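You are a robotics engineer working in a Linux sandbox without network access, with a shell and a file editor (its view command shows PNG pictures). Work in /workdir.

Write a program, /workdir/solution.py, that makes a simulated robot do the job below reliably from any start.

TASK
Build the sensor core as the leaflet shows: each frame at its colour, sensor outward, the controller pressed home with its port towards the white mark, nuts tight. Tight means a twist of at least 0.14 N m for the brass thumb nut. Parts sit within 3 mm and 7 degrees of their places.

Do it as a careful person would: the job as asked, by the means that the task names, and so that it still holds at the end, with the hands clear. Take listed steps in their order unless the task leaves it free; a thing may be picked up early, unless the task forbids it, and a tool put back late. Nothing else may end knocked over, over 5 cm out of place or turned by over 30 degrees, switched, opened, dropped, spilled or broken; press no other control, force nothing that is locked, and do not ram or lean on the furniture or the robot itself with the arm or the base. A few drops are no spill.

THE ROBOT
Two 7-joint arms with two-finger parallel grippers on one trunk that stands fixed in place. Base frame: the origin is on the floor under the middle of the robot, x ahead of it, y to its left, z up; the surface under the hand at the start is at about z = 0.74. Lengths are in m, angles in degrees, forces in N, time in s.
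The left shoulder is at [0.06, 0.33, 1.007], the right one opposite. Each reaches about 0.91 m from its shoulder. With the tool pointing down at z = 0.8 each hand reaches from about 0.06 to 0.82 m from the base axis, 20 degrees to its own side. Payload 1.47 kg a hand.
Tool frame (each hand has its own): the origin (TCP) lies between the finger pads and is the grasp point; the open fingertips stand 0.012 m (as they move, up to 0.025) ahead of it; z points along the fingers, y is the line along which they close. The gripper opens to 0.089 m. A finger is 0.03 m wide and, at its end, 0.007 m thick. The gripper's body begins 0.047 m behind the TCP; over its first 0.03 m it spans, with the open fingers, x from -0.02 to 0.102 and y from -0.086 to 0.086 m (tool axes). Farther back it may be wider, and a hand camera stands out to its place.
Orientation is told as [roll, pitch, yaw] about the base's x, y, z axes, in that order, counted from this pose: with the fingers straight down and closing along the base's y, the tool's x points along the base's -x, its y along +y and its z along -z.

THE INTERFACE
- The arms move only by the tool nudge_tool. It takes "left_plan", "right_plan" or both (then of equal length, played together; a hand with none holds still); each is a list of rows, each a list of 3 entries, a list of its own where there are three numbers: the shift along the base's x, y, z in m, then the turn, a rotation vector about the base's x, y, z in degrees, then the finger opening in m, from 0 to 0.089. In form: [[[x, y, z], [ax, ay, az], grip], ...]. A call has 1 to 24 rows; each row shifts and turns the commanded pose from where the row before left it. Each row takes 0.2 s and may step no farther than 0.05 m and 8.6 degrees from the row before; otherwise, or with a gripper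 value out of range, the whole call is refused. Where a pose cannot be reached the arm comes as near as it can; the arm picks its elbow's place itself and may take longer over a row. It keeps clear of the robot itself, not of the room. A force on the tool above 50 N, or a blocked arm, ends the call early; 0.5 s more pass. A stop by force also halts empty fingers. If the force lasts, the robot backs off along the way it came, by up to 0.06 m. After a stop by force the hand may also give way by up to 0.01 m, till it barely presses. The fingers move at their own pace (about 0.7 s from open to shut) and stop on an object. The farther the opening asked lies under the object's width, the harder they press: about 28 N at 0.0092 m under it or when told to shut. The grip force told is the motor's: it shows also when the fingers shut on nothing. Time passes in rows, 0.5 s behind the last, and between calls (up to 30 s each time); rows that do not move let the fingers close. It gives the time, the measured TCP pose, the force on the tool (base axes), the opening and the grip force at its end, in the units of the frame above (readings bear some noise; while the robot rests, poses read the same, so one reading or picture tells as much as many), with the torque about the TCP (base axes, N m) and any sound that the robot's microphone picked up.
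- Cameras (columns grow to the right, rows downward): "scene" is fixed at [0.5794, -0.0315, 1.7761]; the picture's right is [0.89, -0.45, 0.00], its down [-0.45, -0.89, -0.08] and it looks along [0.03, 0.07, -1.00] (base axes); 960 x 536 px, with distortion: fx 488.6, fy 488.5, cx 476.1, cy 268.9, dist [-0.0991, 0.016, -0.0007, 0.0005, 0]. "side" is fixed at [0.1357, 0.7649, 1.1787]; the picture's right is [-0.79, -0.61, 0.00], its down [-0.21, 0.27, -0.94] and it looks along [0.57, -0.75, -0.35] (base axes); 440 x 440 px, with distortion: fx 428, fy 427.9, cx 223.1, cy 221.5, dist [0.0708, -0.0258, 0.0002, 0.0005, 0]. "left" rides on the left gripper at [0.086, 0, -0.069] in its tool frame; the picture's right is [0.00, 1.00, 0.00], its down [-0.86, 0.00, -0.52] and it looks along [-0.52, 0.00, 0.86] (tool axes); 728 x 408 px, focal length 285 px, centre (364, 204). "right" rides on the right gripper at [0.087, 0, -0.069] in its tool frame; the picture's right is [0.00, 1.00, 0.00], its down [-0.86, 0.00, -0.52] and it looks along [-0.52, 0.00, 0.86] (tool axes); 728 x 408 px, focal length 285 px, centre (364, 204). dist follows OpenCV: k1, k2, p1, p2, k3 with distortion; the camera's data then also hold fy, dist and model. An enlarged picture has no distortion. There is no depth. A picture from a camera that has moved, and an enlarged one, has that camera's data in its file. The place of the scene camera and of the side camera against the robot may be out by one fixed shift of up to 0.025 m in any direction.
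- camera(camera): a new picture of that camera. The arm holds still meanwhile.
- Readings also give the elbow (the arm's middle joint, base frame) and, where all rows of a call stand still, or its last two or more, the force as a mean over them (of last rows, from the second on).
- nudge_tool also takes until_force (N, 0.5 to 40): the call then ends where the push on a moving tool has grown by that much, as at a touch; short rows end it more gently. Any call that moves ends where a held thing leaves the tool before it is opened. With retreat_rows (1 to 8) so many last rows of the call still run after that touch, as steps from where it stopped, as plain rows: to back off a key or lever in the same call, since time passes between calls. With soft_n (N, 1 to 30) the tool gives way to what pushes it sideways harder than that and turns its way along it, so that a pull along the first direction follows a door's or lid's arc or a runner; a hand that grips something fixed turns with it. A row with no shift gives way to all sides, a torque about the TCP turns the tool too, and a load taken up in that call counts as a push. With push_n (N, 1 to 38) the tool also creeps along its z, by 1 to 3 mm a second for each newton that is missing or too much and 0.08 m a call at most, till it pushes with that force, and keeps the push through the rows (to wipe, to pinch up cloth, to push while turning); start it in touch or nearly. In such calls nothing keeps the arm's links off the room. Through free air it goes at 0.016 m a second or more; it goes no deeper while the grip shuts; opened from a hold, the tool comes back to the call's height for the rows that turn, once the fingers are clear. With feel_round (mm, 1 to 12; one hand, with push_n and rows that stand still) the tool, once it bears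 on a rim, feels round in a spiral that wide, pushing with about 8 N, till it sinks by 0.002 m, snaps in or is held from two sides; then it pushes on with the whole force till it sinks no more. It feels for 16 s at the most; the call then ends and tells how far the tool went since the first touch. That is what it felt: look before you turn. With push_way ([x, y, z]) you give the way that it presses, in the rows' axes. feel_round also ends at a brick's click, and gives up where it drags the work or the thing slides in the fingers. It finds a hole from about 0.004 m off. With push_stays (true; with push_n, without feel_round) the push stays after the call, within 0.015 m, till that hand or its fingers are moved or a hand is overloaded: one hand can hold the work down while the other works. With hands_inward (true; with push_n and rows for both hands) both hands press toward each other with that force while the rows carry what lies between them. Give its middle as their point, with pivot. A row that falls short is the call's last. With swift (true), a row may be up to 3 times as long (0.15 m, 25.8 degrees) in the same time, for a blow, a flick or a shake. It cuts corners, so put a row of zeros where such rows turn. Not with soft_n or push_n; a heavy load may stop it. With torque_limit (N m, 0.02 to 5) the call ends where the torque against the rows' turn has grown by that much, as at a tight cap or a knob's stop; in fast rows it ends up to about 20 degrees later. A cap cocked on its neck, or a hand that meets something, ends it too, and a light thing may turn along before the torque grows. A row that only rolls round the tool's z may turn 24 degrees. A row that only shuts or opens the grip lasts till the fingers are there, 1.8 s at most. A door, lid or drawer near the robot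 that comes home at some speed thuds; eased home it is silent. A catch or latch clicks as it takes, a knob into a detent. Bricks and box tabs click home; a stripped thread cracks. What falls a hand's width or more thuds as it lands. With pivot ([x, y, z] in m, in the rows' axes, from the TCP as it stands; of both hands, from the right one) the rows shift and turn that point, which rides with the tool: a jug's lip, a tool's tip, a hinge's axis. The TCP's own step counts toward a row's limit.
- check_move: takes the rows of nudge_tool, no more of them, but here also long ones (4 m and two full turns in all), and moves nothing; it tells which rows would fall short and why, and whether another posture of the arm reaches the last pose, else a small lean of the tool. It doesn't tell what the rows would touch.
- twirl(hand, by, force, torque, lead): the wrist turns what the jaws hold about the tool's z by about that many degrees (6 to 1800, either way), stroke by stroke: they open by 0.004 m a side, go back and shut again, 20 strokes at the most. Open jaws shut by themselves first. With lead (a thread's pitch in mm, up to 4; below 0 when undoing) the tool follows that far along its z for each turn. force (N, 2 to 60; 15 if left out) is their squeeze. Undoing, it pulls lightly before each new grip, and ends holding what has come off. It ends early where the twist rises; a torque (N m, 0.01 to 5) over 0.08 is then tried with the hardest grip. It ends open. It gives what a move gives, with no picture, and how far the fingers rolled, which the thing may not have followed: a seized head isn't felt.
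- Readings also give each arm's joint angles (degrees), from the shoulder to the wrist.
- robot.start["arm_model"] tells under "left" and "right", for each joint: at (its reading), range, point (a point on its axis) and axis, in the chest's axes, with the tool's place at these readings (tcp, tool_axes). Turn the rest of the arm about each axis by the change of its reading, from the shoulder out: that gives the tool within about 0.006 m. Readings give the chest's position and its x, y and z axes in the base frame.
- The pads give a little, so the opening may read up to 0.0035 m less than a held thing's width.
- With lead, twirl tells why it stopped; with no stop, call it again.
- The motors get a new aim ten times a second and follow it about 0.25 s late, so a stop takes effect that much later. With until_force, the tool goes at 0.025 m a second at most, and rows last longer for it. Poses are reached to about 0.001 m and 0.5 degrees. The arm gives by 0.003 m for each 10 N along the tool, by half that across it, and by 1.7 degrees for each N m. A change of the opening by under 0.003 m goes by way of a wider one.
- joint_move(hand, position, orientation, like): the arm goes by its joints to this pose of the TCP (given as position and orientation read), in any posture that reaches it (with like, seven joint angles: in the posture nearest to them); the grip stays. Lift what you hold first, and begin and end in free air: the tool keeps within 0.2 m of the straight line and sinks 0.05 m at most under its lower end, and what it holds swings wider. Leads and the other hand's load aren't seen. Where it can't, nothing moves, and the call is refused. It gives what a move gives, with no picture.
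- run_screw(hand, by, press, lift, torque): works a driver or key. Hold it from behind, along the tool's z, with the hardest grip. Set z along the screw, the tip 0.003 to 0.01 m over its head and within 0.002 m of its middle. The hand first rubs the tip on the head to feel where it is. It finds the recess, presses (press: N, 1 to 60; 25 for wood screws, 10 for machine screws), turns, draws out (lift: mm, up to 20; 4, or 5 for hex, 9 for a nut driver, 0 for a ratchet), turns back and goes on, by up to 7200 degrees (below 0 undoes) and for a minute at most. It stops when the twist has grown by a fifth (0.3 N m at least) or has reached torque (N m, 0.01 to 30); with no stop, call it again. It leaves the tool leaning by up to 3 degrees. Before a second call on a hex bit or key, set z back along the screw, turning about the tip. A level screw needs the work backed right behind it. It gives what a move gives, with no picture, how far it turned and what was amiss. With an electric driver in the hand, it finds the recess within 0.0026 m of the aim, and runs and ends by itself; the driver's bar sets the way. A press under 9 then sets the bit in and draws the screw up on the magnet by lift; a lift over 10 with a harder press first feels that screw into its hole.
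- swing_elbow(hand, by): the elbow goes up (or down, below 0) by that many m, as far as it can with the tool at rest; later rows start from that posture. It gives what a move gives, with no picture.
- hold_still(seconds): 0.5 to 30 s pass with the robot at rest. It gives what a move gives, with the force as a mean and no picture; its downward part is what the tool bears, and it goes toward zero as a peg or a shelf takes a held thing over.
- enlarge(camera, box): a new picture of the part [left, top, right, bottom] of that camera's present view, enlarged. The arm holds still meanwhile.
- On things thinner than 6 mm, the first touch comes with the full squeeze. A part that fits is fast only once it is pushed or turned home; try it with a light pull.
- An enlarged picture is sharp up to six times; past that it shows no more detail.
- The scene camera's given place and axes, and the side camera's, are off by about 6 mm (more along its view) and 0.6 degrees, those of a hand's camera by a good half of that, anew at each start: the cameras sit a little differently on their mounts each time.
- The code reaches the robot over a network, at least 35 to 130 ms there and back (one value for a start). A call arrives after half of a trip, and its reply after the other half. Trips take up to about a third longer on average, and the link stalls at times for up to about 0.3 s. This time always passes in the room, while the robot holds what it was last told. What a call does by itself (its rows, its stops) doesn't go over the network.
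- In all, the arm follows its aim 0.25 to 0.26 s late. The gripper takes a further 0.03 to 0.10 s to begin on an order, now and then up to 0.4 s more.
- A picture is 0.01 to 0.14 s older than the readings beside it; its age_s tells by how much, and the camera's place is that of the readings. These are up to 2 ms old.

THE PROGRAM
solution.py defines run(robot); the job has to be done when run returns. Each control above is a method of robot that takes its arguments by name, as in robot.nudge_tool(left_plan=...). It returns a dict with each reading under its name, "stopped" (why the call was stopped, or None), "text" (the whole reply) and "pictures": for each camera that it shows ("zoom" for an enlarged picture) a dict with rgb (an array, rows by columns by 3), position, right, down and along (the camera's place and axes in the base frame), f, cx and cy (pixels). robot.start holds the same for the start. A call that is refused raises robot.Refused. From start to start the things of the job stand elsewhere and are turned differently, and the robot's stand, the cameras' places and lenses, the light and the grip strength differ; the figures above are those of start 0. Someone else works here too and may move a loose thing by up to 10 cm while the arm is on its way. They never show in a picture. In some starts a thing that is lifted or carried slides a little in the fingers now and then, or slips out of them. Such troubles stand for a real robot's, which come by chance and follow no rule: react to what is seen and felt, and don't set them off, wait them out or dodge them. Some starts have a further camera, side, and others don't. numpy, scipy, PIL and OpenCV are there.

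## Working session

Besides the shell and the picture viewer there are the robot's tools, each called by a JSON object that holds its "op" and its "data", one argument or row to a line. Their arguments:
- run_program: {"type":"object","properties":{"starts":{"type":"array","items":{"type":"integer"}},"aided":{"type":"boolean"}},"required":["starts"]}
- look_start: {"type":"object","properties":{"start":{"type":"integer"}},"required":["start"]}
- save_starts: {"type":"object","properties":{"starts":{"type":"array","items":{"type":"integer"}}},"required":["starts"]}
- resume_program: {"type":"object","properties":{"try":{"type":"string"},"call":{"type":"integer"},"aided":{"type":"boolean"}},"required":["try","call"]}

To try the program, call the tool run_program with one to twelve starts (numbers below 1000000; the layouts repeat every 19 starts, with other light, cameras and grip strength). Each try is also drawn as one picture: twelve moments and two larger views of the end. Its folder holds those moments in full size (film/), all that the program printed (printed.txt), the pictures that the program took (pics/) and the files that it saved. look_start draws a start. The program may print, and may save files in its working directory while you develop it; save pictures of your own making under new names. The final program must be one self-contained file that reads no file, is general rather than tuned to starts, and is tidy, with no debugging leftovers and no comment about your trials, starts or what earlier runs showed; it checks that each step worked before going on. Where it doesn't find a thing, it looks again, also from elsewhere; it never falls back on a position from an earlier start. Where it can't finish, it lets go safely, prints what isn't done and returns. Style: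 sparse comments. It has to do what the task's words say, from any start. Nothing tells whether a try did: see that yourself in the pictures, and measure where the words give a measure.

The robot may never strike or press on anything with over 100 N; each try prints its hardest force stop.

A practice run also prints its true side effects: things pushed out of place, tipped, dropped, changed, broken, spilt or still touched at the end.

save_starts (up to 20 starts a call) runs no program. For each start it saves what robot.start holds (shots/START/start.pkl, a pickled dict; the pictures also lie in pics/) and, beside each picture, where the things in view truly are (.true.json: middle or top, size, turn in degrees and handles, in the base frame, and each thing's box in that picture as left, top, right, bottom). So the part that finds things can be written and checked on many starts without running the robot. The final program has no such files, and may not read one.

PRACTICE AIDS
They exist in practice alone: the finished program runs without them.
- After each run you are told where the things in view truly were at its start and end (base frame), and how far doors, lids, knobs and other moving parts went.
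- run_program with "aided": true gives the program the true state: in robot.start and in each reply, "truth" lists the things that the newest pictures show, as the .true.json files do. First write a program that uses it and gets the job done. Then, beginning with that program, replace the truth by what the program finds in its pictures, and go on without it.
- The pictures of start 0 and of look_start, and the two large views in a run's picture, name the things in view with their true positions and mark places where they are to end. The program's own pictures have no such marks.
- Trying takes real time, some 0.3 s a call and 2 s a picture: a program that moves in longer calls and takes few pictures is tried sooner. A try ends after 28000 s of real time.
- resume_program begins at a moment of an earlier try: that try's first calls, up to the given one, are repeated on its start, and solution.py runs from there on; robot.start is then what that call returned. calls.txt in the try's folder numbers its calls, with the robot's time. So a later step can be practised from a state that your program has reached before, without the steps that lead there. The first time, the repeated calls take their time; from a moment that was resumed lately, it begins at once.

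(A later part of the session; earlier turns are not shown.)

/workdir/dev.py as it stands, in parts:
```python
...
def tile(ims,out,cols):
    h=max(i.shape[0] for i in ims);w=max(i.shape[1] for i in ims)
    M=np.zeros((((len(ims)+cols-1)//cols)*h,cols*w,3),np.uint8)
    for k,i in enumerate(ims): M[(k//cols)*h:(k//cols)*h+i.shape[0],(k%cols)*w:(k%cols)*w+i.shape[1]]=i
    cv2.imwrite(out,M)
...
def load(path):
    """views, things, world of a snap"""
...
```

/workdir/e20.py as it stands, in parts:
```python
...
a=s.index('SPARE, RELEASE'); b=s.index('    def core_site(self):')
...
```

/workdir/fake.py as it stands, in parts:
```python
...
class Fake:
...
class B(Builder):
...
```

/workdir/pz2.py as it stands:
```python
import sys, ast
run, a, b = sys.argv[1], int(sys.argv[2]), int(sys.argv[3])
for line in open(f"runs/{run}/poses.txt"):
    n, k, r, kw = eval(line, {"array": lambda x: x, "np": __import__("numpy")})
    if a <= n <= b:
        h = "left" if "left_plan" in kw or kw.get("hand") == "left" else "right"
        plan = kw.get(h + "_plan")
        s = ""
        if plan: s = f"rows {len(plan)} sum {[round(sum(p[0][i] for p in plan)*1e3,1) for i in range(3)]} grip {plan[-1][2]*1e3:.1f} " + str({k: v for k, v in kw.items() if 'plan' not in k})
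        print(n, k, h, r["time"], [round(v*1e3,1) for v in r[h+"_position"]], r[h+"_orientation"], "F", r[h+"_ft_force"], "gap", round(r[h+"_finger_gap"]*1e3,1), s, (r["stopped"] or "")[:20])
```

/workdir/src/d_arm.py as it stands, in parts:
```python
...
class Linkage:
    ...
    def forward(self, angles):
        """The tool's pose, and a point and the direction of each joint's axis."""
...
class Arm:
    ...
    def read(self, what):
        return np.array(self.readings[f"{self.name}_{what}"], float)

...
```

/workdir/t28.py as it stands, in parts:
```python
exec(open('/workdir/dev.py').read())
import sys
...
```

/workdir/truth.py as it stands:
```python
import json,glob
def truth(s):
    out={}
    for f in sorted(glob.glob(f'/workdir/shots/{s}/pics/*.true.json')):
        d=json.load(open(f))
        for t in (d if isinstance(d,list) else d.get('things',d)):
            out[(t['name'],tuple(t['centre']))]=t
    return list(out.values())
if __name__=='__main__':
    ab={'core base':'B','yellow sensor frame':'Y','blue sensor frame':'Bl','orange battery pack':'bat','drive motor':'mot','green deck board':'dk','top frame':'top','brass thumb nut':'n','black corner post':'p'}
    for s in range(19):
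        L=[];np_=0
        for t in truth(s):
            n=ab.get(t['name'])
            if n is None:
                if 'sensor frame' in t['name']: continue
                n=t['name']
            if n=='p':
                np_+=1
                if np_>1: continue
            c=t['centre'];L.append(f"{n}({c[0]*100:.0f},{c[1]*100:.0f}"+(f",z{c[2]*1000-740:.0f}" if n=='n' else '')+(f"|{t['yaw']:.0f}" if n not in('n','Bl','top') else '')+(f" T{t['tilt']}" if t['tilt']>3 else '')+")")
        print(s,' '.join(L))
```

{"op": "run_program", "data": {
  "starts": [0,1,4,10,3,5,6,8],
  "aided": true
}}

```text
start 0: the program ran to its end; ended at 465 s after 336 calls; force stops 0; side effects: none; picture: runs/020_start0/film.png
truly, at the start (base frame, m): core base middle [0.623, 0.12, 0.793], turned -177.0 degrees; yellow sensor frame middle [0.586, 0.371, 0.786], turned 11.0 degrees; red sensor frame middle [0.594, 0.328, 0.786], turned 11.0 degrees; green sensor frame middle [0.603, 0.285, 0.786], turned 11.0 degrees; blue sensor frame middle [0.611, 0.241, 0.786], turned 11.0 degrees; black corner post middle [0.661, -0.103, 0.79], turned -90.0 degrees; black corner post middle [0.661, -0.151, 0.79], turned -90.0 degrees; black corner post middle [0.661, -0.199, 0.79], turned -90.0 degrees; black corner post middle [0.661, -0.247, 0.79], turned -90.0 degrees; orange battery pack middle [0.654, -0.01, 0.748], turned -163.0 degrees; drive motor middle [0.766, 0.435, 0.753], turned 158.0 degrees; green deck board middle [0.772, -0.171, 0.755], turned -90.0 degrees; top frame middle [0.778, 0.292, 0.755], turned 82.0 degrees; brass thumb nut middle [0.422, -0.032, 0.746], turned 149.0 degrees; brass thumb nut middle [0.469, -0.079, 0.746], turned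 -30.0 degrees; brass thumb nut middle [0.578, -0.23, 0.75], turned 151.0 degrees
truly, at the end (base frame, m): core base middle [0.511, 0.079, 0.793], turned -177.0 degrees; yellow sensor frame middle [0.586, 0.371, 0.786], turned 11.0 degrees; red sensor frame middle [0.594, 0.328, 0.786], turned 11.0 degrees; green sensor frame middle [0.603, 0.285, 0.786], turned 11.0 degrees; blue sensor frame middle [0.358, 0.203, 0.743], turned -22.0 degrees; black corner post middle [0.661, -0.103, 0.79], turned -90.0 degrees; black corner post middle [0.661, -0.151, 0.79], turned -90.0 degrees; black corner post middle [0.661, -0.199, 0.79], turned -90.0 degrees; black corner post middle [0.661, -0.247, 0.79], turned -90.0 degrees; orange battery pack middle [0.654, -0.01, 0.748], turned -163.0 degrees; drive motor middle [0.766, 0.435, 0.753], turned 158.0 degrees; green deck board middle [0.772, -0.171, 0.755], turned -90.0 degrees; top frame middle [0.778, 0.292, 0.755], turned 82.0 degrees; brass thumb nut middle [0.422, -0.032, 0.746], turned 149.0 degrees; brass thumb nut middle [0.469, -0.079, 0.746], turned -30.0 degrees; brass thumb nut middle [0.578, -0.23, 0.75], turned 151.0 degrees
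The sensor core is built.

start 1: the program ran to its end; ended at 462 s after 333 calls; force stops 1, the hardest at 50 N; side effects: none; picture: runs/020_start1/film.png
truly, at the start (base frame, m): core base middle [0.59, -0.11, 0.793], turned -79.0 degrees; yellow sensor frame middle [0.422, 0.211, 0.786], turned 26.0 degrees; red sensor frame middle [0.442, 0.172, 0.786], turned 26.0 degrees; green sensor frame middle [0.461, 0.132, 0.786], turned 26.0 degrees; blue sensor frame middle [0.481, 0.093, 0.786], turned 26.0 degrees; black corner post middle [0.46, -0.167, 0.79], turned -98.0 degrees; black corner post middle [0.453, -0.215, 0.79], turned -98.0 degrees; black corner post middle [0.447, -0.262, 0.79], turned -98.0 degrees; black corner post middle [0.44, -0.31, 0.79], turned -98.0 degrees; orange battery pack middle [0.422, -0.02, 0.748], turned 81.0 degrees; drive motor middle [0.618, 0.012, 0.753], turned -180.0 degrees; green deck board middle [0.704, -0.345, 0.755], turned -94.0 degrees; top frame middle [0.62, 0.199, 0.755], turned 85.0 degrees; brass thumb nut middle [0.408, -0.16, 0.754], turned -98.0 degrees; brass thumb nut middle [0.611, -0.218, 0.746], turned -55.0 degrees; brass thumb nut middle [0.395, -0.255, 0.754], turned -98.0 degrees
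truly, at the end (base frame, m): core base middle [0.531, -0.059, 0.793], turned -124.0 degrees; yellow sensor frame middle [0.422, 0.211, 0.786], turned 26.0 degrees; red sensor frame middle [0.442, 0.172, 0.786], turned 26.0 degrees; green sensor frame middle [0.461, 0.132, 0.786], turned 26.0 degrees; blue sensor frame middle [0.352, 0.425, 0.743], turned -60.0 degrees; black corner post middle [0.46, -0.167, 0.79], turned -98.0 degrees; black corner post middle [0.453, -0.215, 0.79], turned -98.0 degrees; black corner post middle [0.447, -0.262, 0.79], turned -98.0 degrees; black corner post middle [0.44, -0.31, 0.79], turned -98.0 degrees; orange battery pack middle [0.422, -0.02, 0.748], turned 81.0 degrees; drive motor middle [0.618, 0.012, 0.753], turned -180.0 degrees; green deck board middle [0.704, -0.345, 0.755], turned -94.0 degrees; top frame middle [0.62, 0.199, 0.755], turned 85.0 degrees; brass thumb nut middle [0.408, -0.16, 0.754], turned -98.0 degrees; brass thumb nut middle [0.611, -0.218, 0.746], turned -55.0 degrees; brass thumb nut middle [0.395, -0.255, 0.754], turned -98.0 degrees
Trying again: the base slipped out of the fingers.
The sensor core is built.

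start 4: the program ran to its end; ended at 385 s after 290 calls; force stops 1, the hardest at 50 N; side effects: none; picture: runs/020_start4/film.png
truly, at the start (base frame, m): core base middle [0.484, 0.067, 0.793], turned -154.0 degrees; yellow sensor frame middle [0.586, 0.351, 0.786], turned -28.0 degrees; red sensor frame middle [0.565, 0.312, 0.786], turned -28.0 degrees; green sensor frame middle [0.544, 0.274, 0.786], turned -28.0 degrees; blue sensor frame middle [0.523, 0.235, 0.786], turned -28.0 degrees; black corner post middle [0.619, -0.077, 0.79], turned -89.0 degrees; black corner post middle [0.621, -0.125, 0.79], turned -89.0 degrees; black corner post middle [0.622, -0.173, 0.79], turned -89.0 degrees; black corner post middle [0.623, -0.221, 0.79], turned -89.0 degrees; orange battery pack middle [0.697, -0.28, 0.748], turned -177.0 degrees; drive motor middle [0.695, 0.213, 0.753], turned 177.0 degrees; green deck board middle [0.755, -0.1, 0.755], turned -62.0 degrees; top frame middle [0.724, 0.31, 0.755], turned -96.0 degrees; brass thumb nut middle [0.413, -0.105, 0.746], turned -119.0 degrees; brass thumb nut middle [0.471, -0.197, 0.746], turned -129.0 degrees; brass thumb nut middle [0.539, -0.184, 0.75], turned 34.0 degrees
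truly, at the end (base frame, m): core base middle [0.484, 0.067, 0.793], turned -154.0 degrees; yellow sensor frame middle [0.586, 0.351, 0.786], turned -28.0 degrees; red sensor frame middle [0.565, 0.312, 0.786], turned -28.0 degrees; green sensor frame middle [0.544, 0.274, 0.786], turned -28.0 degrees; blue sensor frame middle [0.297, 0.227, 0.743], turned -23.0 degrees; black corner post middle [0.619, -0.077, 0.79], turned -89.0 degrees; black corner post middle [0.621, -0.125, 0.79], turned -89.0 degrees; black corner post middle [0.622, -0.173, 0.79], turned -89.0 degrees; black corner post middle [0.623, -0.221, 0.79], turned -89.0 degrees; orange battery pack middle [0.697, -0.28, 0.748], turned -177.0 degrees; drive motor middle [0.695, 0.213, 0.753], turned 177.0 degrees; green deck board middle [0.755, -0.1, 0.755], turned -62.0 degrees; top frame middle [0.724, 0.31, 0.755], turned -96.0 degrees; brass thumb nut middle [0.413, -0.105, 0.746], turned -119.0 degrees; brass thumb nut middle [0.471, -0.197, 0.746], turned -129.0 degrees; brass thumb nut middle [0.539, -0.184, 0.75], turned 34.0 degrees
The sensor core is built.

start 10: the program ran to its end; ended at 440 s after 318 calls; force stops 0; side effects: none; picture: runs/020_start10/film.png
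truly, at the start (base frame, m): core base middle [0.569, 0.068, 0.793], turned 176.0 degrees; yellow sensor frame middle [0.452, 0.384, 0.786], turned 9.0 degrees; red sensor frame middle [0.459, 0.341, 0.786], turned 9.0 degrees; green sensor frame middle [0.466, 0.297, 0.786], turned 9.0 degrees; blue sensor frame middle [0.473, 0.254, 0.786], turned 9.0 degrees; black corner post middle [0.586, -0.108, 0.79], turned -99.0 degrees; black corner post middle [0.579, -0.155, 0.79], turned -99.0 degrees; black corner post middle [0.571, -0.203, 0.79], turned -99.0 degrees; black corner post middle [0.564, -0.25, 0.79], turned -99.0 degrees; orange battery pack middle [0.752, -0.255, 0.748], turned 147.0 degrees; drive motor middle [0.445, 0.11, 0.753], turned -175.0 degrees; green deck board middle [0.695, -0.128, 0.755], turned -120.0 degrees; top frame middle [0.661, 0.263, 0.755], turned -46.0 degrees; brass thumb nut middle [0.415, -0.109, 0.746], turned 84.0 degrees; brass thumb nut middle [0.415, -0.049, 0.746], turned -73.0 degrees; brass thumb nut middle [0.52, -0.195, 0.754], turned -99.0 degrees
truly, at the end (base frame, m): core base middle [0.55, 0.03, 0.793], turned 176.0 degrees; yellow sensor frame middle [0.452, 0.384, 0.786], turned 9.0 degrees; red sensor frame middle [0.459, 0.341, 0.786], turned 9.0 degrees; green sensor frame middle [0.466, 0.297, 0.786], turned 9.0 degrees; blue sensor frame middle [0.358, 0.008, 0.743], turned 13.0 degrees; black corner post middle [0.586, -0.108, 0.79], turned -99.0 degrees; black corner post middle [0.579, -0.155, 0.79], turned -99.0 degrees; black corner post middle [0.571, -0.203, 0.79], turned -99.0 degrees; black corner post middle [0.564, -0.25, 0.79], turned -99.0 degrees; orange battery pack middle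 [0.752, -0.255, 0.748], turned 147.0 degrees; drive motor middle [0.445, 0.11, 0.753], turned -175.0 degrees; green deck board middle [0.695, -0.128, 0.755], turned -120.0 degrees; top frame middle [0.661, 0.263, 0.755], turned -46.0 degrees; brass thumb nut middle [0.415, -0.109, 0.746], turned 84.0 degrees; brass thumb nut middle [0.415, -0.049, 0.746], turned -73.0 degrees; brass thumb nut middle [0.52, -0.195, 0.754], turned -99.0 degrees
The sensor core is built.

start 3: the program ran to its end; ended at 534 s after 302 calls; force stops 0; side effects: none; picture: runs/020_start3/film.png
truly, at the start (base frame, m): core base middle [0.423, 0.124, 0.793], turned -79.0 degrees; yellow sensor frame middle [0.512, 0.404, 0.786], turned -2.0 degrees; red sensor frame middle [0.51, 0.36, 0.786], turned -2.0 degrees; green sensor frame middle [0.508, 0.316, 0.786], turned -2.0 degrees; blue sensor frame middle [0.507, 0.272, 0.786], turned -2.0 degrees; black corner post middle [0.581, -0.089, 0.79], turned -93.0 degrees; black corner post middle [0.578, -0.137, 0.79], turned -93.0 degrees; black corner post middle [0.576, -0.185, 0.79], turned -93.0 degrees; black corner post middle [0.574, -0.233, 0.79], turned -93.0 degrees; orange battery pack middle [0.481, -0.004, 0.748], turned -117.0 degrees; drive motor middle [0.557, 0.072, 0.753], turned -57.0 degrees; green deck board middle [0.732, -0.13, 0.755], turned -86.0 degrees; top frame middle [0.64, 0.347, 0.755], turned -91.0 degrees; brass thumb nut middle [0.421, -0.112, 0.746], turned -81.0 degrees; brass thumb nut middle [0.357, -0.077, 0.746], turned 173.0 degrees; brass thumb nut middle [0.416, -0.329, 0.746], turned -73.0 degrees
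truly, at the end (base frame, m): core base middle [0.423, 0.124, 0.793], turned -79.0 degrees; yellow sensor frame middle [0.512, 0.404, 0.786], turned -2.0 degrees; red sensor frame middle [0.51, 0.36, 0.786], turned -2.0 degrees; green sensor frame middle [0.508, 0.316, 0.786], turned -2.0 degrees; blue sensor frame middle [0.507, 0.272, 0.786], turned -2.0 degrees; black corner post middle [0.581, -0.089, 0.79], turned -93.0 degrees; black corner post middle [0.578, -0.137, 0.79], turned -93.0 degrees; black corner post middle [0.576, -0.185, 0.79], turned -93.0 degrees; black corner post middle [0.574, -0.233, 0.79], turned -93.0 degrees; orange battery pack middle [0.424, -0.036, 0.748], turned -41.0 degrees; drive motor middle [0.56, 0.019, 0.758], turned 148.0 degrees; green deck board middle [0.68, 0.003, 0.745], turned -90.0 degrees; top frame middle [0.711, 0.23, 0.755], turned 170.0 degrees; brass thumb nut middle [0.421, -0.112, 0.746], turned -81.0 degrees; brass thumb nut middle [0.357, -0.077, 0.746], turned 173.0 degrees; brass thumb nut middle [0.416, -0.329, 0.746], turned -73.0 degrees
The sensor core is built.

start 5: the program ran to its end; ended at 567 s after 311 calls; force stops 0; side effects: none; picture: runs/020_start5/film.png
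truly, at the start (base frame, m): core base middle [0.408, 0.136, 0.793], turned 65.0 degrees; yellow sensor frame middle [0.451, 0.419, 0.786], turned 21.0 degrees; red sensor frame middle [0.466, 0.378, 0.786], turned 21.0 degrees; green sensor frame middle [0.482, 0.337, 0.786], turned 21.0 degrees; blue sensor frame middle [0.497, 0.296, 0.786], turned 21.0 degrees; black corner post middle [0.527, -0.068, 0.79], turned -96.0 degrees; black corner post middle [0.522, -0.116, 0.79], turned -96.0 degrees; black corner post middle [0.517, -0.164, 0.79], turned -96.0 degrees; black corner post middle [0.511, -0.211, 0.79], turned -96.0 degrees; orange battery pack middle [0.698, -0.026, 0.748], turned 131.0 degrees; drive motor middle [0.737, 0.21, 0.753], turned 159.0 degrees; green deck board middle [0.681, -0.143, 0.755], turned -115.0 degrees; top frame middle [0.669, 0.361, 0.755], turned 7.0 degrees; brass thumb nut middle [0.707, 0.149, 0.746], turned -18.0 degrees; brass thumb nut middle [0.539, 0.002, 0.746], turned -46.0 degrees; brass thumb nut middle [0.462, -0.084, 0.754], turned -53.0 degrees
truly, at the end (base frame, m): core base middle [0.408, 0.136, 0.793], turned 65.0 degrees; yellow sensor frame middle [0.451, 0.419, 0.786], turned 21.0 degrees; red sensor frame middle [0.466, 0.378, 0.786], turned 21.0 degrees; green sensor frame middle [0.482, 0.337, 0.786], turned 21.0 degrees; blue sensor frame middle [0.497, 0.296, 0.786], turned 21.0 degrees; black corner post middle [0.527, -0.068, 0.79], turned -96.0 degrees; black corner post middle [0.522, -0.116, 0.79], turned -96.0 degrees; black corner post middle [0.517, -0.164, 0.79], turned -96.0 degrees; black corner post middle [0.511, -0.211, 0.79], turned -96.0 degrees; orange battery pack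 middle [0.353, -0.026, 0.748], turned -138.0 degrees; drive motor middle [0.492, 0.192, 0.758], turned -54.0 degrees; green deck board middle [0.385, -0.118, 0.745], turned 150.0 degrees; top frame middle [0.729, -0.114, 0.762], turned 14.0 degrees; brass thumb nut middle [0.707, 0.149, 0.746], turned -18.0 degrees; brass thumb nut middle [0.539, 0.002, 0.746], turned -46.0 degrees; brass thumb nut middle [0.462, -0.084, 0.754], turned -53.0 degrees
Also, the right hand did not get there.
The sensor core is built.

start 6: the program ran to its end; ended at 477 s after 255 calls; force stops 0; side effects: none; picture: runs/020_start6/film.png
truly, at the start (base frame, m): core base middle [0.616, -0.027, 0.793], turned 97.0 degrees; yellow sensor frame middle [0.435, 0.25, 0.786], turned 35.0 degrees; red sensor frame middle [0.46, 0.214, 0.786], turned 35.0 degrees; green sensor frame middle [0.486, 0.177, 0.786], turned 35.0 degrees; blue sensor frame middle [0.511, 0.141, 0.786], turned 35.0 degrees; black corner post middle [0.631, -0.232, 0.79], turned -93.0 degrees; black corner post middle [0.629, -0.279, 0.79], turned -93.0 degrees; black corner post middle [0.626, -0.327, 0.79], turned -93.0 degrees; black corner post middle [0.624, -0.375, 0.79], turned -93.0 degrees; orange battery pack middle [0.415, -0.008, 0.748], turned 156.0 degrees; drive motor middle [0.655, 0.273, 0.753], turned 161.0 degrees; green deck board middle [0.757, -0.283, 0.755], turned -59.0 degrees; top frame middle [0.729, 0.147, 0.755], turned -94.0 degrees; brass thumb nut middle [0.573, -0.138, 0.746], turned 98.0 degrees; brass thumb nut middle [0.4, -0.16, 0.746], turned 117.0 degrees; brass thumb nut middle [0.574, -0.325, 0.754], turned -93.0 degrees
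truly, at the end (base frame, m): core base middle [0.57, 0.0, 0.793], turned 97.0 degrees; yellow sensor frame middle [0.435, 0.25, 0.786], turned 35.0 degrees; red sensor frame middle [0.46, 0.214, 0.786], turned 35.0 degrees; green sensor frame middle [0.486, 0.177, 0.786], turned 35.0 degrees; blue sensor frame middle [0.511, 0.141, 0.786], turned 35.0 degrees; black corner post middle [0.631, -0.232, 0.79], turned -93.0 degrees; black corner post middle [0.629, -0.279, 0.79], turned -93.0 degrees; black corner post middle [0.626, -0.327, 0.79], turned -93.0 degrees; black corner post middle [0.624, -0.375, 0.79], turned -93.0 degrees; orange battery pack middle [0.422, -0.009, 0.754], turned -57.0 degrees; drive motor middle [0.349, 0.056, 0.753], turned 54.0 degrees; green deck board middle [0.353, -0.073, 0.745], turned -140.0 degrees; top frame middle [0.347, -0.338, 0.758], turned 163.0 degrees; brass thumb nut middle [0.573, -0.138, 0.746], turned 98.0 degrees; brass thumb nut middle [0.4, -0.16, 0.746], turned 117.0 degrees; brass thumb nut middle [0.574, -0.325, 0.754], turned -93.0 degrees
The sensor core is built.

start 8: the program ran to its end; ended at 482 s after 266 calls; force stops 0; side effects: none; picture: runs/020_start8/film.png
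truly, at the start (base frame, m): core base middle [0.445, 0.084, 0.793], turned 137.0 degrees; yellow sensor frame middle [0.452, 0.378, 0.786], turned -26.0 degrees; red sensor frame middle [0.433, 0.339, 0.786], turned -26.0 degrees; green sensor frame middle [0.414, 0.299, 0.786], turned -26.0 degrees; blue sensor frame middle [0.394, 0.26, 0.786], turned -26.0 degrees; black corner post middle [0.571, -0.045, 0.79], turned -86.0 degrees; black corner post middle [0.574, -0.093, 0.79], turned -86.0 degrees; black corner post middle [0.577, -0.141, 0.79], turned -86.0 degrees; black corner post middle [0.58, -0.188, 0.79], turned -86.0 degrees; orange battery pack middle [0.717, -0.033, 0.748], turned -39.0 degrees; drive motor middle [0.554, 0.51, 0.753], turned -77.0 degrees; green deck board middle [0.69, -0.139, 0.755], turned -64.0 degrees; top frame middle [0.652, 0.298, 0.755], turned -93.0 degrees; brass thumb nut middle [0.406, -0.115, 0.746], turned 28.0 degrees; brass thumb nut middle [0.392, -0.054, 0.746], turned -27.0 degrees; brass thumb nut middle [0.536, -0.136, 0.754], turned 162.0 degrees
truly, at the end (base frame, m): core base middle [0.445, 0.084, 0.793], turned 137.0 degrees; yellow sensor frame middle [0.452, 0.378, 0.786], turned -26.0 degrees; red sensor frame middle [0.433, 0.339, 0.786], turned -26.0 degrees; green sensor frame middle [0.414, 0.299, 0.786], turned -26.0 degrees; blue sensor frame middle [0.394, 0.26, 0.786], turned -26.0 degrees; black corner post middle [0.571, -0.045, 0.79], turned -86.0 degrees; black corner post middle [0.574, -0.093, 0.79], turned -86.0 degrees; black corner post middle [0.577, -0.141, 0.79], turned -86.0 degrees; black corner post middle [0.58, -0.188, 0.79], turned -86.0 degrees; orange battery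 pack middle [0.68, -0.04, 0.771], turned 85.0 degrees; drive motor middle [0.372, 0.19, 0.758], turned -56.0 degrees; green deck board middle [0.385, -0.207, 0.745], turned -126.0 degrees; top frame middle [0.58, 0.179, 0.755], turned 164.0 degrees; brass thumb nut middle [0.406, -0.115, 0.746], turned 28.0 degrees; brass thumb nut middle [0.392, -0.054, 0.746], turned -27.0 degrees; brass thumb nut middle [0.536, -0.136, 0.754], turned 162.0 degrees
The sensor core is built.
```

```bash
cd /workdir; for s in 0 1 4 10; do echo == $s; grep -E "THIN|TROUBLE|stop " runs/020_start$s/log.txt | sed -E 's/<blue frame \([^|]*\|//; s/stopped in row/row/' | cut -c1-170; done; for s in 3 5 6 8; do echo == $s;  grep -E "FLIP|TROUBLE|snap k..._flip" runs/020_start$s/log.txt | cut -c1-100 | tr '\n' ';'; echo; done
```

```text
== 0
91 #53 stop left row 12 (left hand): the force on the tool changed by as much as was asked; the commanded pose now lies on the row's line, as far along as the tool got [0
226 #128 THIN 0 6 0 tilt 156.9) s0.87> z 765 [-3.0 -2.0 8.1] -> 765 [-2.8 -1.5 8.1] gap 8.4 [4.0]
228 #129 THIN  up 8.4 [4.0]
229 #130 THIN  3 8.4 [20.8]
229 #131 THIN  0 8.4 [20.5]
256 #155 THIN 0 6 6 tilt -23.1) s0.87> z 765 [-2.6 1.8 8.3] -> 766 [0.10 -0.10 8.6] gap 4.5 [1.7]
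288 #179 THIN 10 3 0 tilt 157.3) s0.85> z 767 [-3.5 1.00 6.4] -> 767 [-2.6 0.60 5.2] gap 8.4 [4.8]
289 #180 THIN  up 8.4 [5.1]
290 #181 THIN  3 8.4 [22.9]
291 #182 THIN  0 8.4 [21.8]
321 #210 THIN 0 14 6 tilt -22.9) s0.86> z 765 [-4.2 1.4 14.4] -> 765 [-1.00 -0.90 12.7] gap 8.4 [18.6]
323 #211 THIN  up 8.4 [19.3]
324 #212 THIN  3 8.4 [18.9]
325 #213 THIN  0 8.4 [18.8]
351 #236 THIN 21 3 6 tilt -22.7) s0.87> z 769 [-2.9 -1.2 9.4] -> 769 [-2.0 -0.10 8.3] gap 8.4 [4.0]
352 #237 THIN  up 8.4 [3.0]
353 #238 THIN  3 8.4 [21.2]
354 #239 THIN  0 8.4 [20.8]
379 #261 THIN 10 6 6 tilt -22.9) s0.85> z 767 [0.30 -0.70 6.6] -> 767 [-2.3 4.6 8.2] gap 8.3 [4.3]
381 #262 THIN  up 8.3 [4.0]
382 #263 THIN  3 8.3 [20.6]
383 #264 THIN  0 8.3 [20.4]
414 #293 THIN 0 14 0 tilt 157.5) s0.85> z 765 [-3.8 -0.50 14.3] -> 765 [-2.5 1.5 12.3] gap 8.3 [27.7]
416 #294 THIN  up 8.3 [27.5]
416 #295 THIN  3 8.3 [12.1]
417 #296 THIN  0 8.3 [27.9]
444 #320 THIN 0 2 6 tilt -22.3) s0.86> z 765 [-4.2 -0.40 6.3] -> 765 [0.00 -1.00 3.5] gap 8.6 [4.4]
446 #321 THIN  up 8.6 [4.5]
446 #322 THIN  3 8.6 [20.6]
447 #323 THIN  0 8.6 [21.0]
459 #333 TROUBLE min() iterable argument is empty
== 1
83 #47 stop right row 6 (right hand): the held thing left the tool; the commanded pose is now the measured one [0.60 0.10 1.00]
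83 #47 TROUBLE the base slipped out of the fingers
127 #67 stop right row 12 (right hand): the force on the tool changed by as much as was asked; the commanded pose now lies on the row's line, as far along as the tool got
243 #136 THIN 10 3 0 tilt 117.9) s0.87> z 768 [-3.0 -0.60 6.3] -> 767 [-2.1 0.80 8.3] gap 8.1 [6.6]
244 #137 THIN  up 8.1 [6.6]
245 #138 THIN  3 8.1 [21.4]
246 #139 THIN  0 8.1 [22.1]
272 #166 THIN 0 14 6 tilt 117.8) s0.87> z 766 [-4.6 -0.80 15.3] -> 766 [-5.0 -1.2 17.9] gap 4.2 [15.4]
274 #167 stop left row 3 (left hand): the held thing left the tool; the commanded pose is now the measured one [-0.30 0.90 2.9]
296 #188 THIN 21 3 6 tilt 117.4) s0.89> z 769 [-2.0 -0.60 3.2] -> 769 [-0.10 0.10 3.7] gap 8.3 [5.0]
298 #189 THIN  up 8.3 [4.6]
299 #190 THIN  3 8.3 [21.4]
300 #191 THIN  0 8.3 [21.4]
323 #214 THIN 10 6 6 tilt 117.3) s0.89> z 767 [-2.7 0.60 6.1] -> 767 [2.7 1.8 3.5] gap 6 [0.00]
365 #244 THIN 0 14 0 tilt 119.8) s0.86> z 765 [-3.6 -2.5 17.3] -> 766 [-2.4 -2.2 17.3] gap 4.6 [13.1]
390 #267 THIN 0 2 6 tilt -60.4) s0.88> z 765 [-1.5 -0.10 4.0] -> 766 [0.50 2.0 4.5] gap 1.7 [0.00]
402 #277 TROUBLE min() iterable argument is empty
427 #300 THIN 0 6 0 tilt 119.4) s0.89> z 765 [-1.00 -2.4 7.9] -> 766 [-2.9 -2.4 11.0] gap 0.4 [13.9]
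429 #301 stop left row 3 (left hand): the held thing left the tool; the commanded pose is now the measured one [-0.50 -0.30 0.50]
453 #326 stop left row 1 (left hand): the force on the tool passed its limit at 50 N (the readings are from after the stop); the commanded pose is now the measured one [1
453 #326 THIN 0 6 6 tilt -60.3) s0.87> z 765 [-2.1 -0.60 6.5] -> 767 [0.60 1.00 3.8] gap 2.2 [0.00]
== 4
153 #93 TROUBLE min() iterable argument is empty
182 #113 THIN 10 6 6 tilt -26.6 t1.1) s0.89> z 769 [-0.60 -1.2 6.3] -> 768 [-0.80 0.40 6.9] gap 6.6 [0.60]
217 #140 stop left row 1 (left hand): the force on the tool passed its limit at 50 N (the readings are from after the stop); the commanded pose is now the measured one [-
217 #140 THIN 0 14 0 tilt -22.6) s0.88> z 765 [-4.8 -2.5 14.7] -> 765 [-0.70 0.70 0.70] gap 8.5 [26.3]
218 #141 THIN  up 8.1 [26.1]
220 #142 THIN  3 8.3 [16.4]
221 #143 THIN  0 7.7 [25.3]
245 #165 THIN 0 2 6 tilt 157.4 t1.1) s0.89> z 765 [-1.8 -1.3 5.8] -> 765 [-1.6 -0.70 3.3] gap 8.6 [17.2]
247 #166 THIN  up 8.6 [17.2]
247 #167 THIN  3 8.6 [17.2]
248 #168 THIN  0 8.6 [17.2]
259 #178 TROUBLE min() iterable argument is empty
286 #200 THIN 0 6 0 tilt 157.4 t1.2) s0.88> z 765 [-0.70 3.2 7.2] -> 765 [0.80 -1.7 4.2] gap 8.1 [25.0]
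288 #201 THIN  up 8.6 [25.9]
289 #202 THIN  3 8.6 [16.2]
290 #203 THIN  0 8.6 [25.5]
316 #227 THIN 0 6 6 tilt 157.5) s0.87> z 765 [-0.30 4.4 9.5] -> 765 [0.00 1.1 7.9] gap 8.4 [17.4]
317 #228 THIN  up 8.4 [18.0]
318 #229 THIN  3 8.4 [18.0]
319 #230 THIN  0 8.4 [17.9]
342 #251 THIN 10 3 0 tilt -22.5) s0.89> z 767 [-0.70 -0.20 4.7] -> 767 [-1.7 0.30 4.2] gap 7.9 [25.9]
344 #252 THIN  up 7.9 [25.4]
345 #253 THIN  3 7.9 [15.7]
346 #254 THIN  0 7.9 [25.9]
373 #280 THIN 0 14 6 tilt -22.7) s0.89> z 765 [-6.0 0.00 14.9] -> 765 [-3.9 0.10 14.7] gap 8.4 [19.0]
374 #281 THIN  up 8.4 [18.5]
375 #282 THIN  3 8.4 [18.4]
376 #283 THIN  0 8.4 [18.3]
== 10
82 #47 stop left row 12 (left hand): the force on the tool changed by as much as was asked; the commanded pose now lies on the row's line, as far along as the tool got [0
209 #125 THIN 0 14 0 tilt -168.0) s0.89> z 765 [-3.7 -2.9 14.1] -> 766 [-3.2 -2.2 14.7] gap 0 [21.9]
240 #151 THIN 0 2 6 tilt 12.1) s0.90> z 765 [0.70 -0.70 3.3] -> 766 [-1.1 1.3 5.6] gap 5.8 [1.00]
252 #161 TROUBLE min() iterable argument is empty
285 #185 THIN 0 6 0 tilt -167.8) s0.90> z 765 [1.5 1.5 6.1] -> 766 [-1.5 -1.1 7.3] gap 0 [1.9]
313 #210 THIN 0 6 6 tilt 12.3) s0.90> z 765 [-1.4 2.8 7.1] -> 766 [-2.2 0.60 8.4] gap 0 [10.1]
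343 #231 THIN 10 3 0 tilt -167.0) s0.90> z 767 [-0.90 0.70 5.9] -> 767 [-0.80 1.9 5.0] gap 8.4 [9.2]
345 #232 THIN  up 8.4 [9.4]
346 #233 THIN  3 8.4 [22.9]
346 #234 THIN  0 8.4 [23.2]
376 #262 THIN 0 14 6 tilt 13.0) s0.87> z 765 [-5.0 3.2 16.3] -> 766 [0.80 0.10 13.9] gap 0 [19.1]
398 #282 THIN 21 3 6 tilt -166.8) s0.90> z 769 [-0.80 0.90 3.7] -> 769 [-0.20 -0.50 2.5] gap 8.3 [4.3]
400 #283 THIN  up 8.3 [3.8]
401 #284 THIN  3 8.3 [21.2]
402 #285 THIN  0 8.3 [21.3]
427 #308 THIN 10 6 6 tilt 13.2) s0.90> z 767 [-1.6 2.8 8.1] -> 767 [-0.30 2.4 7.4] gap 8.5 [18.6]
429 #309 THIN  up 8.5 [18.4]
430 #310 THIN  3 8.5 [19.0]
430 #311 THIN  0 8.5 [18.5]
== 3
105 #65 FLIP battery 86.3;165 #95   snap k009_flip;172 #101   snap k010_flipb;186 #108 FLIP motor 91;232 #133   snap k014_flip;239 #139   snap k015_flipb;256 #146 FLIP controller 88;309 #176   snap k019_flip;316 #182   snap k020_flipb;329 #188 FLIP deck 110;383 #212   snap k024_flip;396 #219   snap k025_flipb;467 #265 FLIP top frame 86;519 #293   snap k032_flip;526 #299   snap k033_flipb;
== 5
103 #64 FLIP battery 115;166 #93   snap k009_flip;172 #99   snap k010_flipb;188 #106 FLIP motor 70;217 #122 TROUBLE the motor slipped out of the fingers;230 #131 FLIP deck 98;262 #146 TROUBLE the right hand did not get there;410 #222 TROUBLE the controller is nowhere to be seen;490 #272 FLIP top frame 115;547 #302   snap k026_flip;559 #308   snap k027_flipb;
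== 6
145 #79 FLIP top frame 115;206 #108   snap k010_flip;213 #114   snap k011_flipb;226 #120 FLIP controller 98;247 #131 TROUBLE the fingers did not close on the controller;261 #141 FLIP motor 81;312 #169   snap k018_flip;319 #175   snap k019_flipb;332 #182 FLIP battery 113;392 #209   snap k023_flip;399 #215   snap k024_flipb;413 #221 FLIP deck 55;462 #246   snap k028_flip;469 #252   snap k029_flipb;
== 8
110 #68 FLIP controller 71;161 #95   snap k009_flip;168 #101   snap k010_flipb;183 #108 FLIP deck 115;243 #136   snap k014_flip;251 #142   snap k015_flipb;264 #149 FLIP motor 106;315 #176   snap k019_flip;322 #182   snap k020_flipb;332 #188 FLIP top frame 81;383 #216   snap k024_flip;390 #222   snap k025_flipb;406 #229 FLIP battery 88;460 #256   snap k029_flip;474 #263   snap k030_flipb;
```

```bash
cd /workdir && python3 pz2.py 019_start13 551 556 | cut -c1-200; python3 pz2.py 019_start13 572 579 | cut -c1-200; grep -E "SOUND|short|posture" runs/019_start13/log.txt | tail -8 | cut -c1-200; echo; grep -E -B3 -A3 "did not get there" runs/019_start0/log.txt runs/020_start5/log.txt | cut -c1-330;  grep -E -B6 -A1 "did not close" runs/020_start6/log.txt runs/019_start2/log.txt| cut -c1-230
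```

```text
551 nudge_tool right 870.2 [345.9, 141.7, 771.1] [0.0, -0.2, -22.2] F [-0.3, 0.0, -0.5] gap 16.7 rows 1 sum [-0.1, 0.3, -0.8] grip 17.3 {} 
552 nudge_tool right 872.5 [347.1, 142.2, 765.5] [0.0, -0.2, -22.2] F [0.7, 1.2, -0.7] gap 16.7 rows 8 sum [0.0, 0.0, -5.0] grip 17.3 {'until_force': 3} 
553 nudge_tool right 873.5 [347.1, 142.2, 766.3] [0.0, -0.2, -22.2] F [0.0, 1.0, -0.6] gap 8.6 rows 1 sum [0.0, 0.0, 0.0] grip 0.0 {} 
554 nudge_tool right 875.3 [346.6, 141.3, 791.3] [-0.1, -0.1, -22.2] F [-0.7, 1.0, 0.3] gap 8.6 rows 6 sum [0.0, 0.0, 25.0] grip 0.0 {'until_force': 25} 
555 nudge_tool right 877.5 [346.5, 139.9, 891.6] [0.3, -0.2, -22.2] F [0.0, 0.5, 0.8] gap 0.0 rows 6 sum [0.0, 0.0, 101.3] grip 0.0 {} stopped in row 6 (ri
556 nudge_tool right 878.5 [346.3, 140.2, 890.7] [0.3, -0.2, -22.2] F [0.0, -0.4, -0.2] gap 7.9 rows 1 sum [0.0, 0.0, 0.0] grip 8.0 {} 
572 nudge_tool left 926.3 [316.4, 83.5, 767.5] [-0.1, -9.9, 140.6] F [-0.3, 0.1, -0.1] gap 16.8 rows 8 sum [0.0, 0.0, -5.0] grip 17.3 {'until_force': 3} stopped in row 8 (le
573 nudge_tool left 927.5 [316.4, 83.5, 767.4] [0.0, -9.9, 140.6] F [-0.1, 0.9, -0.7] gap 8.5 rows 1 sum [0.0, 0.0, 0.0] grip 0.0 {} 
574 nudge_tool left 929.4 [316.5, 84.3, 792.9] [0.0, -9.9, 140.6] F [0.1, 0.2, -0.1] gap 8.5 rows 6 sum [0.0, 0.0, 25.0] grip 0.0 {'until_force': 25} 
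575 nudge_tool left 931.3 [315.8, 83.3, 893.8] [0.0, -9.9, 140.6] F [0.7, -0.4, 0.3] gap 8.5 rows 6 sum [0.0, 0.0, 102.7] grip 0.0 {} 
576 joint_move left 933.1 [349.4, 48.0, 909.8] [7.2, 4.7, 105.7] F [-0.3, -0.5, -0.3] gap 8.5  
577 joint_move left 935.0 [383.0, 13.0, 917.4] [-3.0, 19.4, 70.0] F [-0.2, 0.0, -0.6] gap 8.5  
578 joint_move left 937.3 [500.9, -59.0, 894.9] [-35.5, 4.4, 3.9] F [1.5, 2.1, -1.0] gap 0.2  stopped (left hand):
579 nudge_tool left 938.4 [496.6, -63.1, 894.5] [-35.5, 4.4, 3.4] F [0.1, 0.5, 0.4] gap 8.0 rows 1 sum [0.0, 0.0, 0.0] grip 8.2 {} 
697 #471 posture [28.9 5.0 7.1 125.7 64.4 38.8 -193.0] [-45.5 49.7 86.3 129.8 -29.1 21.7 -128.1]
698 #472 posture [28.9 5.0 7.1 125.7 64.4 38.8 -193.0] [-45.6 49.7 86.3 129.8 -29.1 21.7 -128.1]
698 #473 posture [28.9 5.5 7.2 125.8 65.1 38.4 -193.9] [-45.1 50.6 85.6 129.8 -30.9 21.4 -127.1]
699 #474 posture [28.9 5.5 7.2 125.8 65.1 38.4 -193.9] [-45.1 50.5 85.6 129.9 -30.9 21.4 -127.1]
875 #555 SOUND stopped in row 6 (right hand): the held thing left the tool; the commanded pose is now the measured one [stopped text time chest position chest axes stopped in row 6 (right hand) truth 
935 #578 SOUND stopped (left hand): the held thing left the tool; the commanded pose is now the measured one [stopped text time chest position chest axes stopped (left hand) truth pictures]
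937 #578 posture [28.6 5.3 7.2 125.8 64.8 38.7 -193.8] [-28.9 42.1 69.5 117.0 -15.5 28.1 -134.2]
937 #578 short [-51.2 1.7 44.9] [-9.3 -4.7 -3.5] [-28.9 42.1 69.5 117.0 -15.5 28.1 -134.2] 44.8 0.382 stopped (left hand): the held thing left the tool; the commanded pose is now the measured one

runs/019_start0/log.txt-754 #459 lifted 8.6 [0.10 -0.40 -0.50]
runs/019_start0/log.txt-755 #460 posture [29.1 3.7 6.8 124.8 62.1 39.8 -190.3] [-46.2 50.3 89.8 128.0 -30.1 25.1 -126.0]
runs/019_start0/log.txt-755 #460 short [3.6 -5.3 -28.8] [-0.10 0.10 -0.50] [-46.2 50.3 89.8 128.0 -30.1 25.1 -126.0] 44.9 0.383 stopped (right hand): the arm was blocked (forearm on something outside); the commanded pose is now the measured one
runs/019_start0/log.txt:755 #460 TROUBLE the right hand did not get there
runs/019_start0/log.txt-757 #461 lifted 8.6 [-0.70 -0.20 0.20]
runs/019_start0/log.txt-757 #462 refused it found no way there; nothing moved
runs/019_start0/log.txt-761 #463 stop right stopped in row 2 (right hand): the arm was blocked; the commanded pose is now the measured one [-0.30 0.20 -0.70]
--
runs/020_start5/log.txt-258 #145 posture [-8.0 -0.09 2.8 151.4 71.5 77.3 -151.1] [-22.7 0.10 17.6 151.2 71.3 77.3 -150.8]
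runs/020_start5/log.txt-262 #146 stop right stopped in row 9 (right hand): the arm was blocked (forearm on something outside); the commanded pose is now the measured one [-0.90 0.20 0.10]
runs/020_start5/log.txt-262 #146 short [-1.2 -12.5 -38.0] [0.35 0.52 -0.69] [-20.1 15.9 18.4 148.3 74.7 68.1 -162.1] 117 0.28 stopped in row 9 (right hand): the arm was blocked (forearm on something outside); the commanded pose is now the measured one
runs/020_start5/log.txt:262 #146 TROUBLE the right hand did not get there
runs/020_start5/log.txt-264 #147 lifted 40.3 [0.20 0.30 0.10]
runs/020_start5/log.txt-269 #149 posture [-8.0 -0.09 2.8 151.4 71.5 77.3 -151.1] [-22.1 0.00 17.0 151.2 71.4 77.3 -151.0]
runs/020_start5/log.txt-274 #150 stop right stopped in row 10 (right hand): the arm was blocked; the commanded pose is now the measured one [0.10 -0.60 0.00]
runs/020_start6/log.txt-226 #120   snap k013_close
runs/020_start6/log.txt-226 #120 FLIP controller 98
runs/020_start6/log.txt-237 #126 before pick 0.761 [-0.46 0.31 0.00]
runs/020_start6/log.txt-237 #126   snap k014_pick
runs/020_start6/log.txt-246 #130 at grasp [0.00 -0.00 0.00] [0.10 0.08 0.01] [1.1 -0.30 -0.90]
runs/020_start6/log.txt-247 #131 gripped 0 [0.90 0.30 0.10]
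runs/020_start6/log.txt:247 #131 TROUBLE the fingers did not close on the controller
runs/020_start6/log.txt-257 #138   snap k015_wide
--
runs/019_start2/log.txt-395 #276   off [211.4 288.7 -91.8] 0 -32.2
runs/019_start2/log.txt-395 #276 grasp left 11 0 w22 (731.6,359.4,774.9|34.2 t180.0)
runs/019_start2/log.txt-400 #280 before pick 0.826 [-0.17 0.06 -0.00]
runs/019_start2/log.txt-400 #280   snap k029_pick
runs/019_start2/log.txt-408 #283 at grasp [0.00 0.00 -0.00] [-0.08 -0.06 0.07] [0.90 -0.10 -0.20]
runs/019_start2/log.txt-409 #284 gripped 0.1 [-0.30 -0.50 -0.20]
runs/019_start2/log.txt:409 #284 TROUBLE the fingers did not close on the top frame
runs/019_start2/log.txt-421 #291   snap k030_wide
```

```bash
cd /workdir && cat > t30.py <<'E'
import cv2,glob,numpy as np
exec(open('/workdir/dev.py').read())
ims=[]
for f in sorted(glob.glob('runs/020_start*/k*_flipb.pkl')):
    views,_,_=load(f); v0,_,_=load(f.replace('flipb','flip').replace(f[-13:-10],'%03d'%(int(f[-13:-10])-1)))
    row=[cv2.resize((255*(v.rgb[:,160:568,::-1]/255.)**.7).astype(np.uint8),(200,200),interpolation=cv2.INTER_AREA) for v in (v0[1],views[0])]
    im=np.hstack(row); cv2.putText(im,f[14:-10],(2,12),0,.45,(0,255,255)); ims.append(im)
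tile(ims,'v/a.jpg',3)
E
python3 t30.py
```

```text
Traceback (most recent call last):
  File "/workdir/t30.py", line 5, in <module>
    views,_,_=load(f); v0,_,_=load(f.replace('flipb','flip').replace(f[-13:-10],'%03d'%(int(f[-13:-10])-1)))
                              ~~~~^^^^^^^^^^^^^^^^^^^^^^^^^^^^^^^^^^^^^^^^^^^^^^^^^^^^^^^^^^^^^^^^^^^^^^^^^^
  File "<string>", line 77, in load
FileNotFoundError: [Errno 2] No such file or directory: 'runs/019_start3/k019_flip.pkl'
```

View /workdir/v/a.jpg

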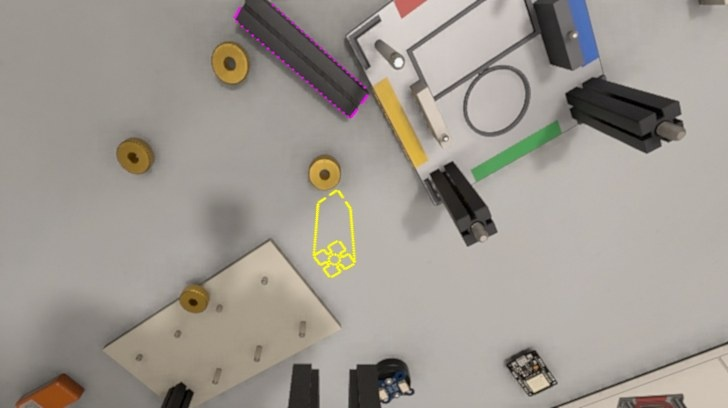

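```bash
cd /workdir && cat > t30.py <<'E'
import cv2,glob,numpy as np
exec(open('/workdir/dev.py').read())
ims=[]
for f in sorted(glob.glob('runs/020_start*/k*_flipb.pkl')):
    views,_,_=load(f); v0,_,_=load(f[:-13]+'%03d_flip.pkl'%(int(f[-13:-10])-1))
    row=[cv2.resize((255*(v.rgb[:,160:568,::-1]/255.)**.7).astype(np.uint8),(200,200),interpolation=cv2.INTER_AREA) for v in (v0[1],views[0])]
    im=np.hstack(row); cv2.putText(im,f[14:-10],(2,12),0,.45,(0,255,255)); ims.append(im)
tile(ims,'v/a.jpg',3)
E
python3 t30.py
```

```text
(no output)
```

View /workdir/v/a.jpg

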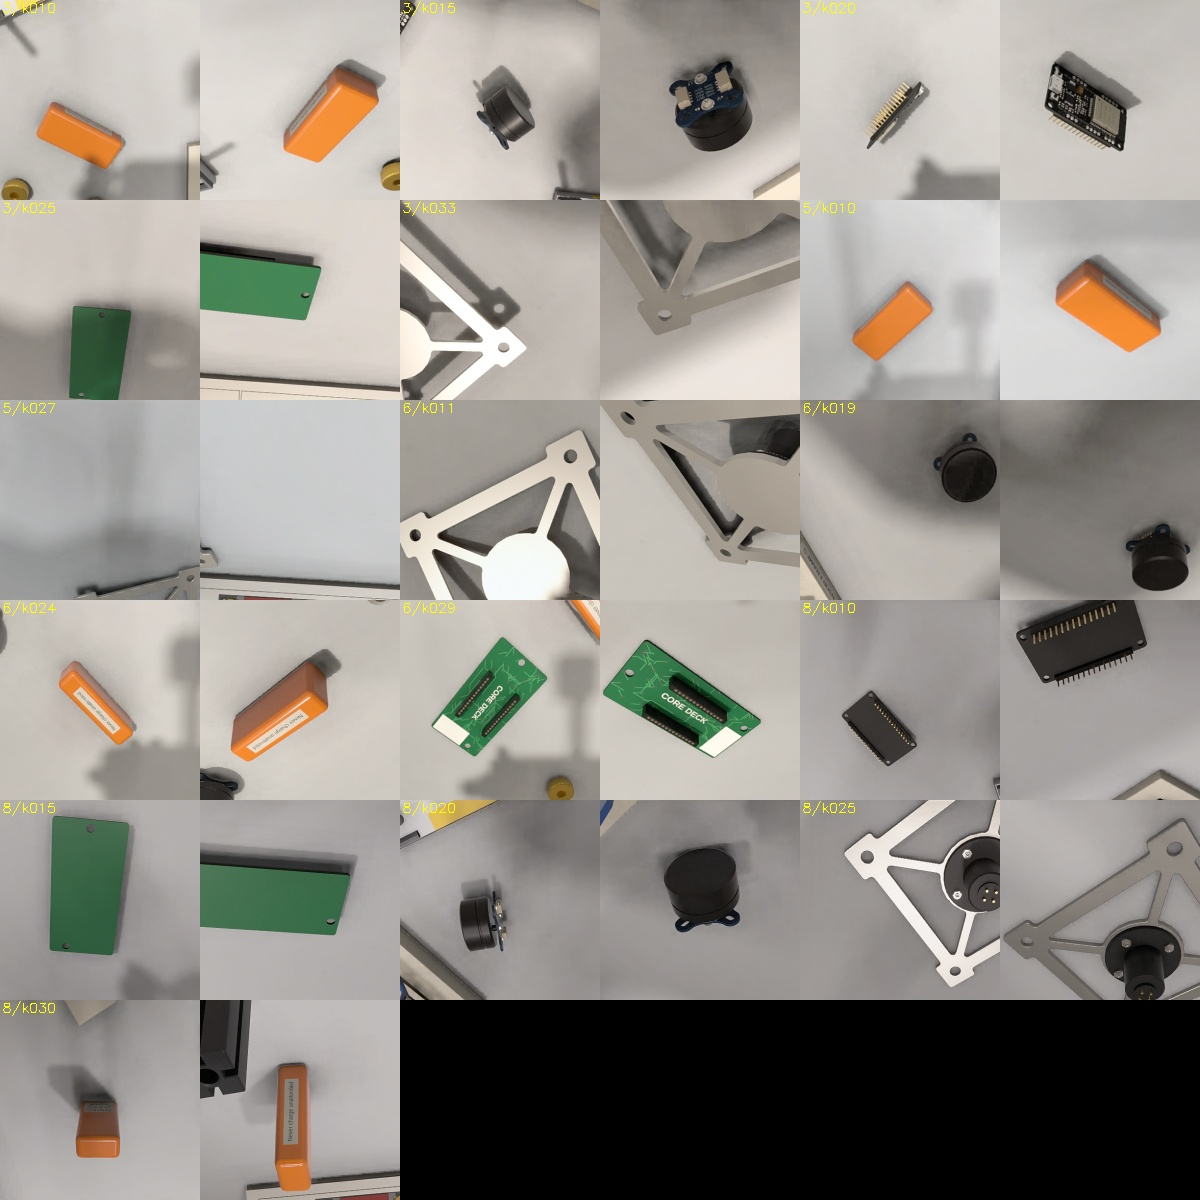

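```bash
cd /workdir && cat > t31.py <<'E'
from fake import *
r=Fake(5);b=B(r);a=b.arms[1]
print(r.start['arm_model']['right']['range'])
for q in ([-20.1,15.9,18.4,148.3,74.7,68.1,-162.1],[-46.2,50.3,89.8,128.0,-30.1,25.1,-126.0]):
    T,p,ax=a.linkage.forward(np.array(q));print(np.round(T[:3,3],3),np.round(T[:3,2],2),'\n',np.round(p[[1,3,5]],3))
E
python3 t31.py; grep -h -A3 "flip\b" /dev/null; python3 pz2.py 020_start5 143 147 | cut -c1-200; python3 - <<'E'
import cv2
im=cv2.imread('/workdir/runs/020_start5/film.png');print(im.shape)
cv2.imwrite('/workdir/v/a.jpg',cv2.resize(im,None,fx=1100/im.shape[1],fy=1100/im.shape[1],interpolation=cv2.INTER_AREA))
E
```

```text
[[-175.0, 175.0], [-116.0, 118.0], [-175.0, 175.0], [-3.0, 181.0], [-175.0, 175.0], [-95.0, 178.0], [-175.0, 175.0]]
[ 0.363 -0.131  0.817] [-0.09  0.93 -0.35] 
 [[ 0.06  -0.33   1.007]
 [ 0.186 -0.358  1.275]
 [ 0.359 -0.339  0.97 ]]
[0.447 0.065 0.967] [-0.    0.71 -0.71] 
 [[ 0.06  -0.33   1.007]
 [ 0.254 -0.456  1.194]
 [ 0.404 -0.154  1.097]]
143 joint_move right 254.9 [525.2, -145.8, 911.6] [25.3, 18.3, -51.3] F [0.0, 0.4, 0.4] gap 40.3  
144 joint_move right 256.3 [441.0, -144.8, 901.0] [22.9, 46.1, -60.9] F [0.0, -0.3, 0.7] gap 40.3  
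145 joint_move right 257.6 [362.1, -143.8, 890.0] [-0.3, 70.0, -85.1] F [0.0, -0.3, 0.3] gap 40.3  
146 nudge_tool right 262.2 [363.3, -131.5, 816.8] [1.4, 69.6, -83.0] F [-0.9, 0.2, 0.1] gap 40.3 rows 12 sum [0.0, 0.0, -111.5] grip 0.0 {'until_force': 8} stopped in row 9 (ri
147 nudge_tool right 264.0 [362.2, -131.4, 841.0] [1.4, 69.6, -83.0] F [0.2, 0.3, 0.1] gap 40.3 rows 6 sum [0.0, 0.0, 25.0] grip 0.0 {'until_force': 25} 
(1000, 1280, 3)
```

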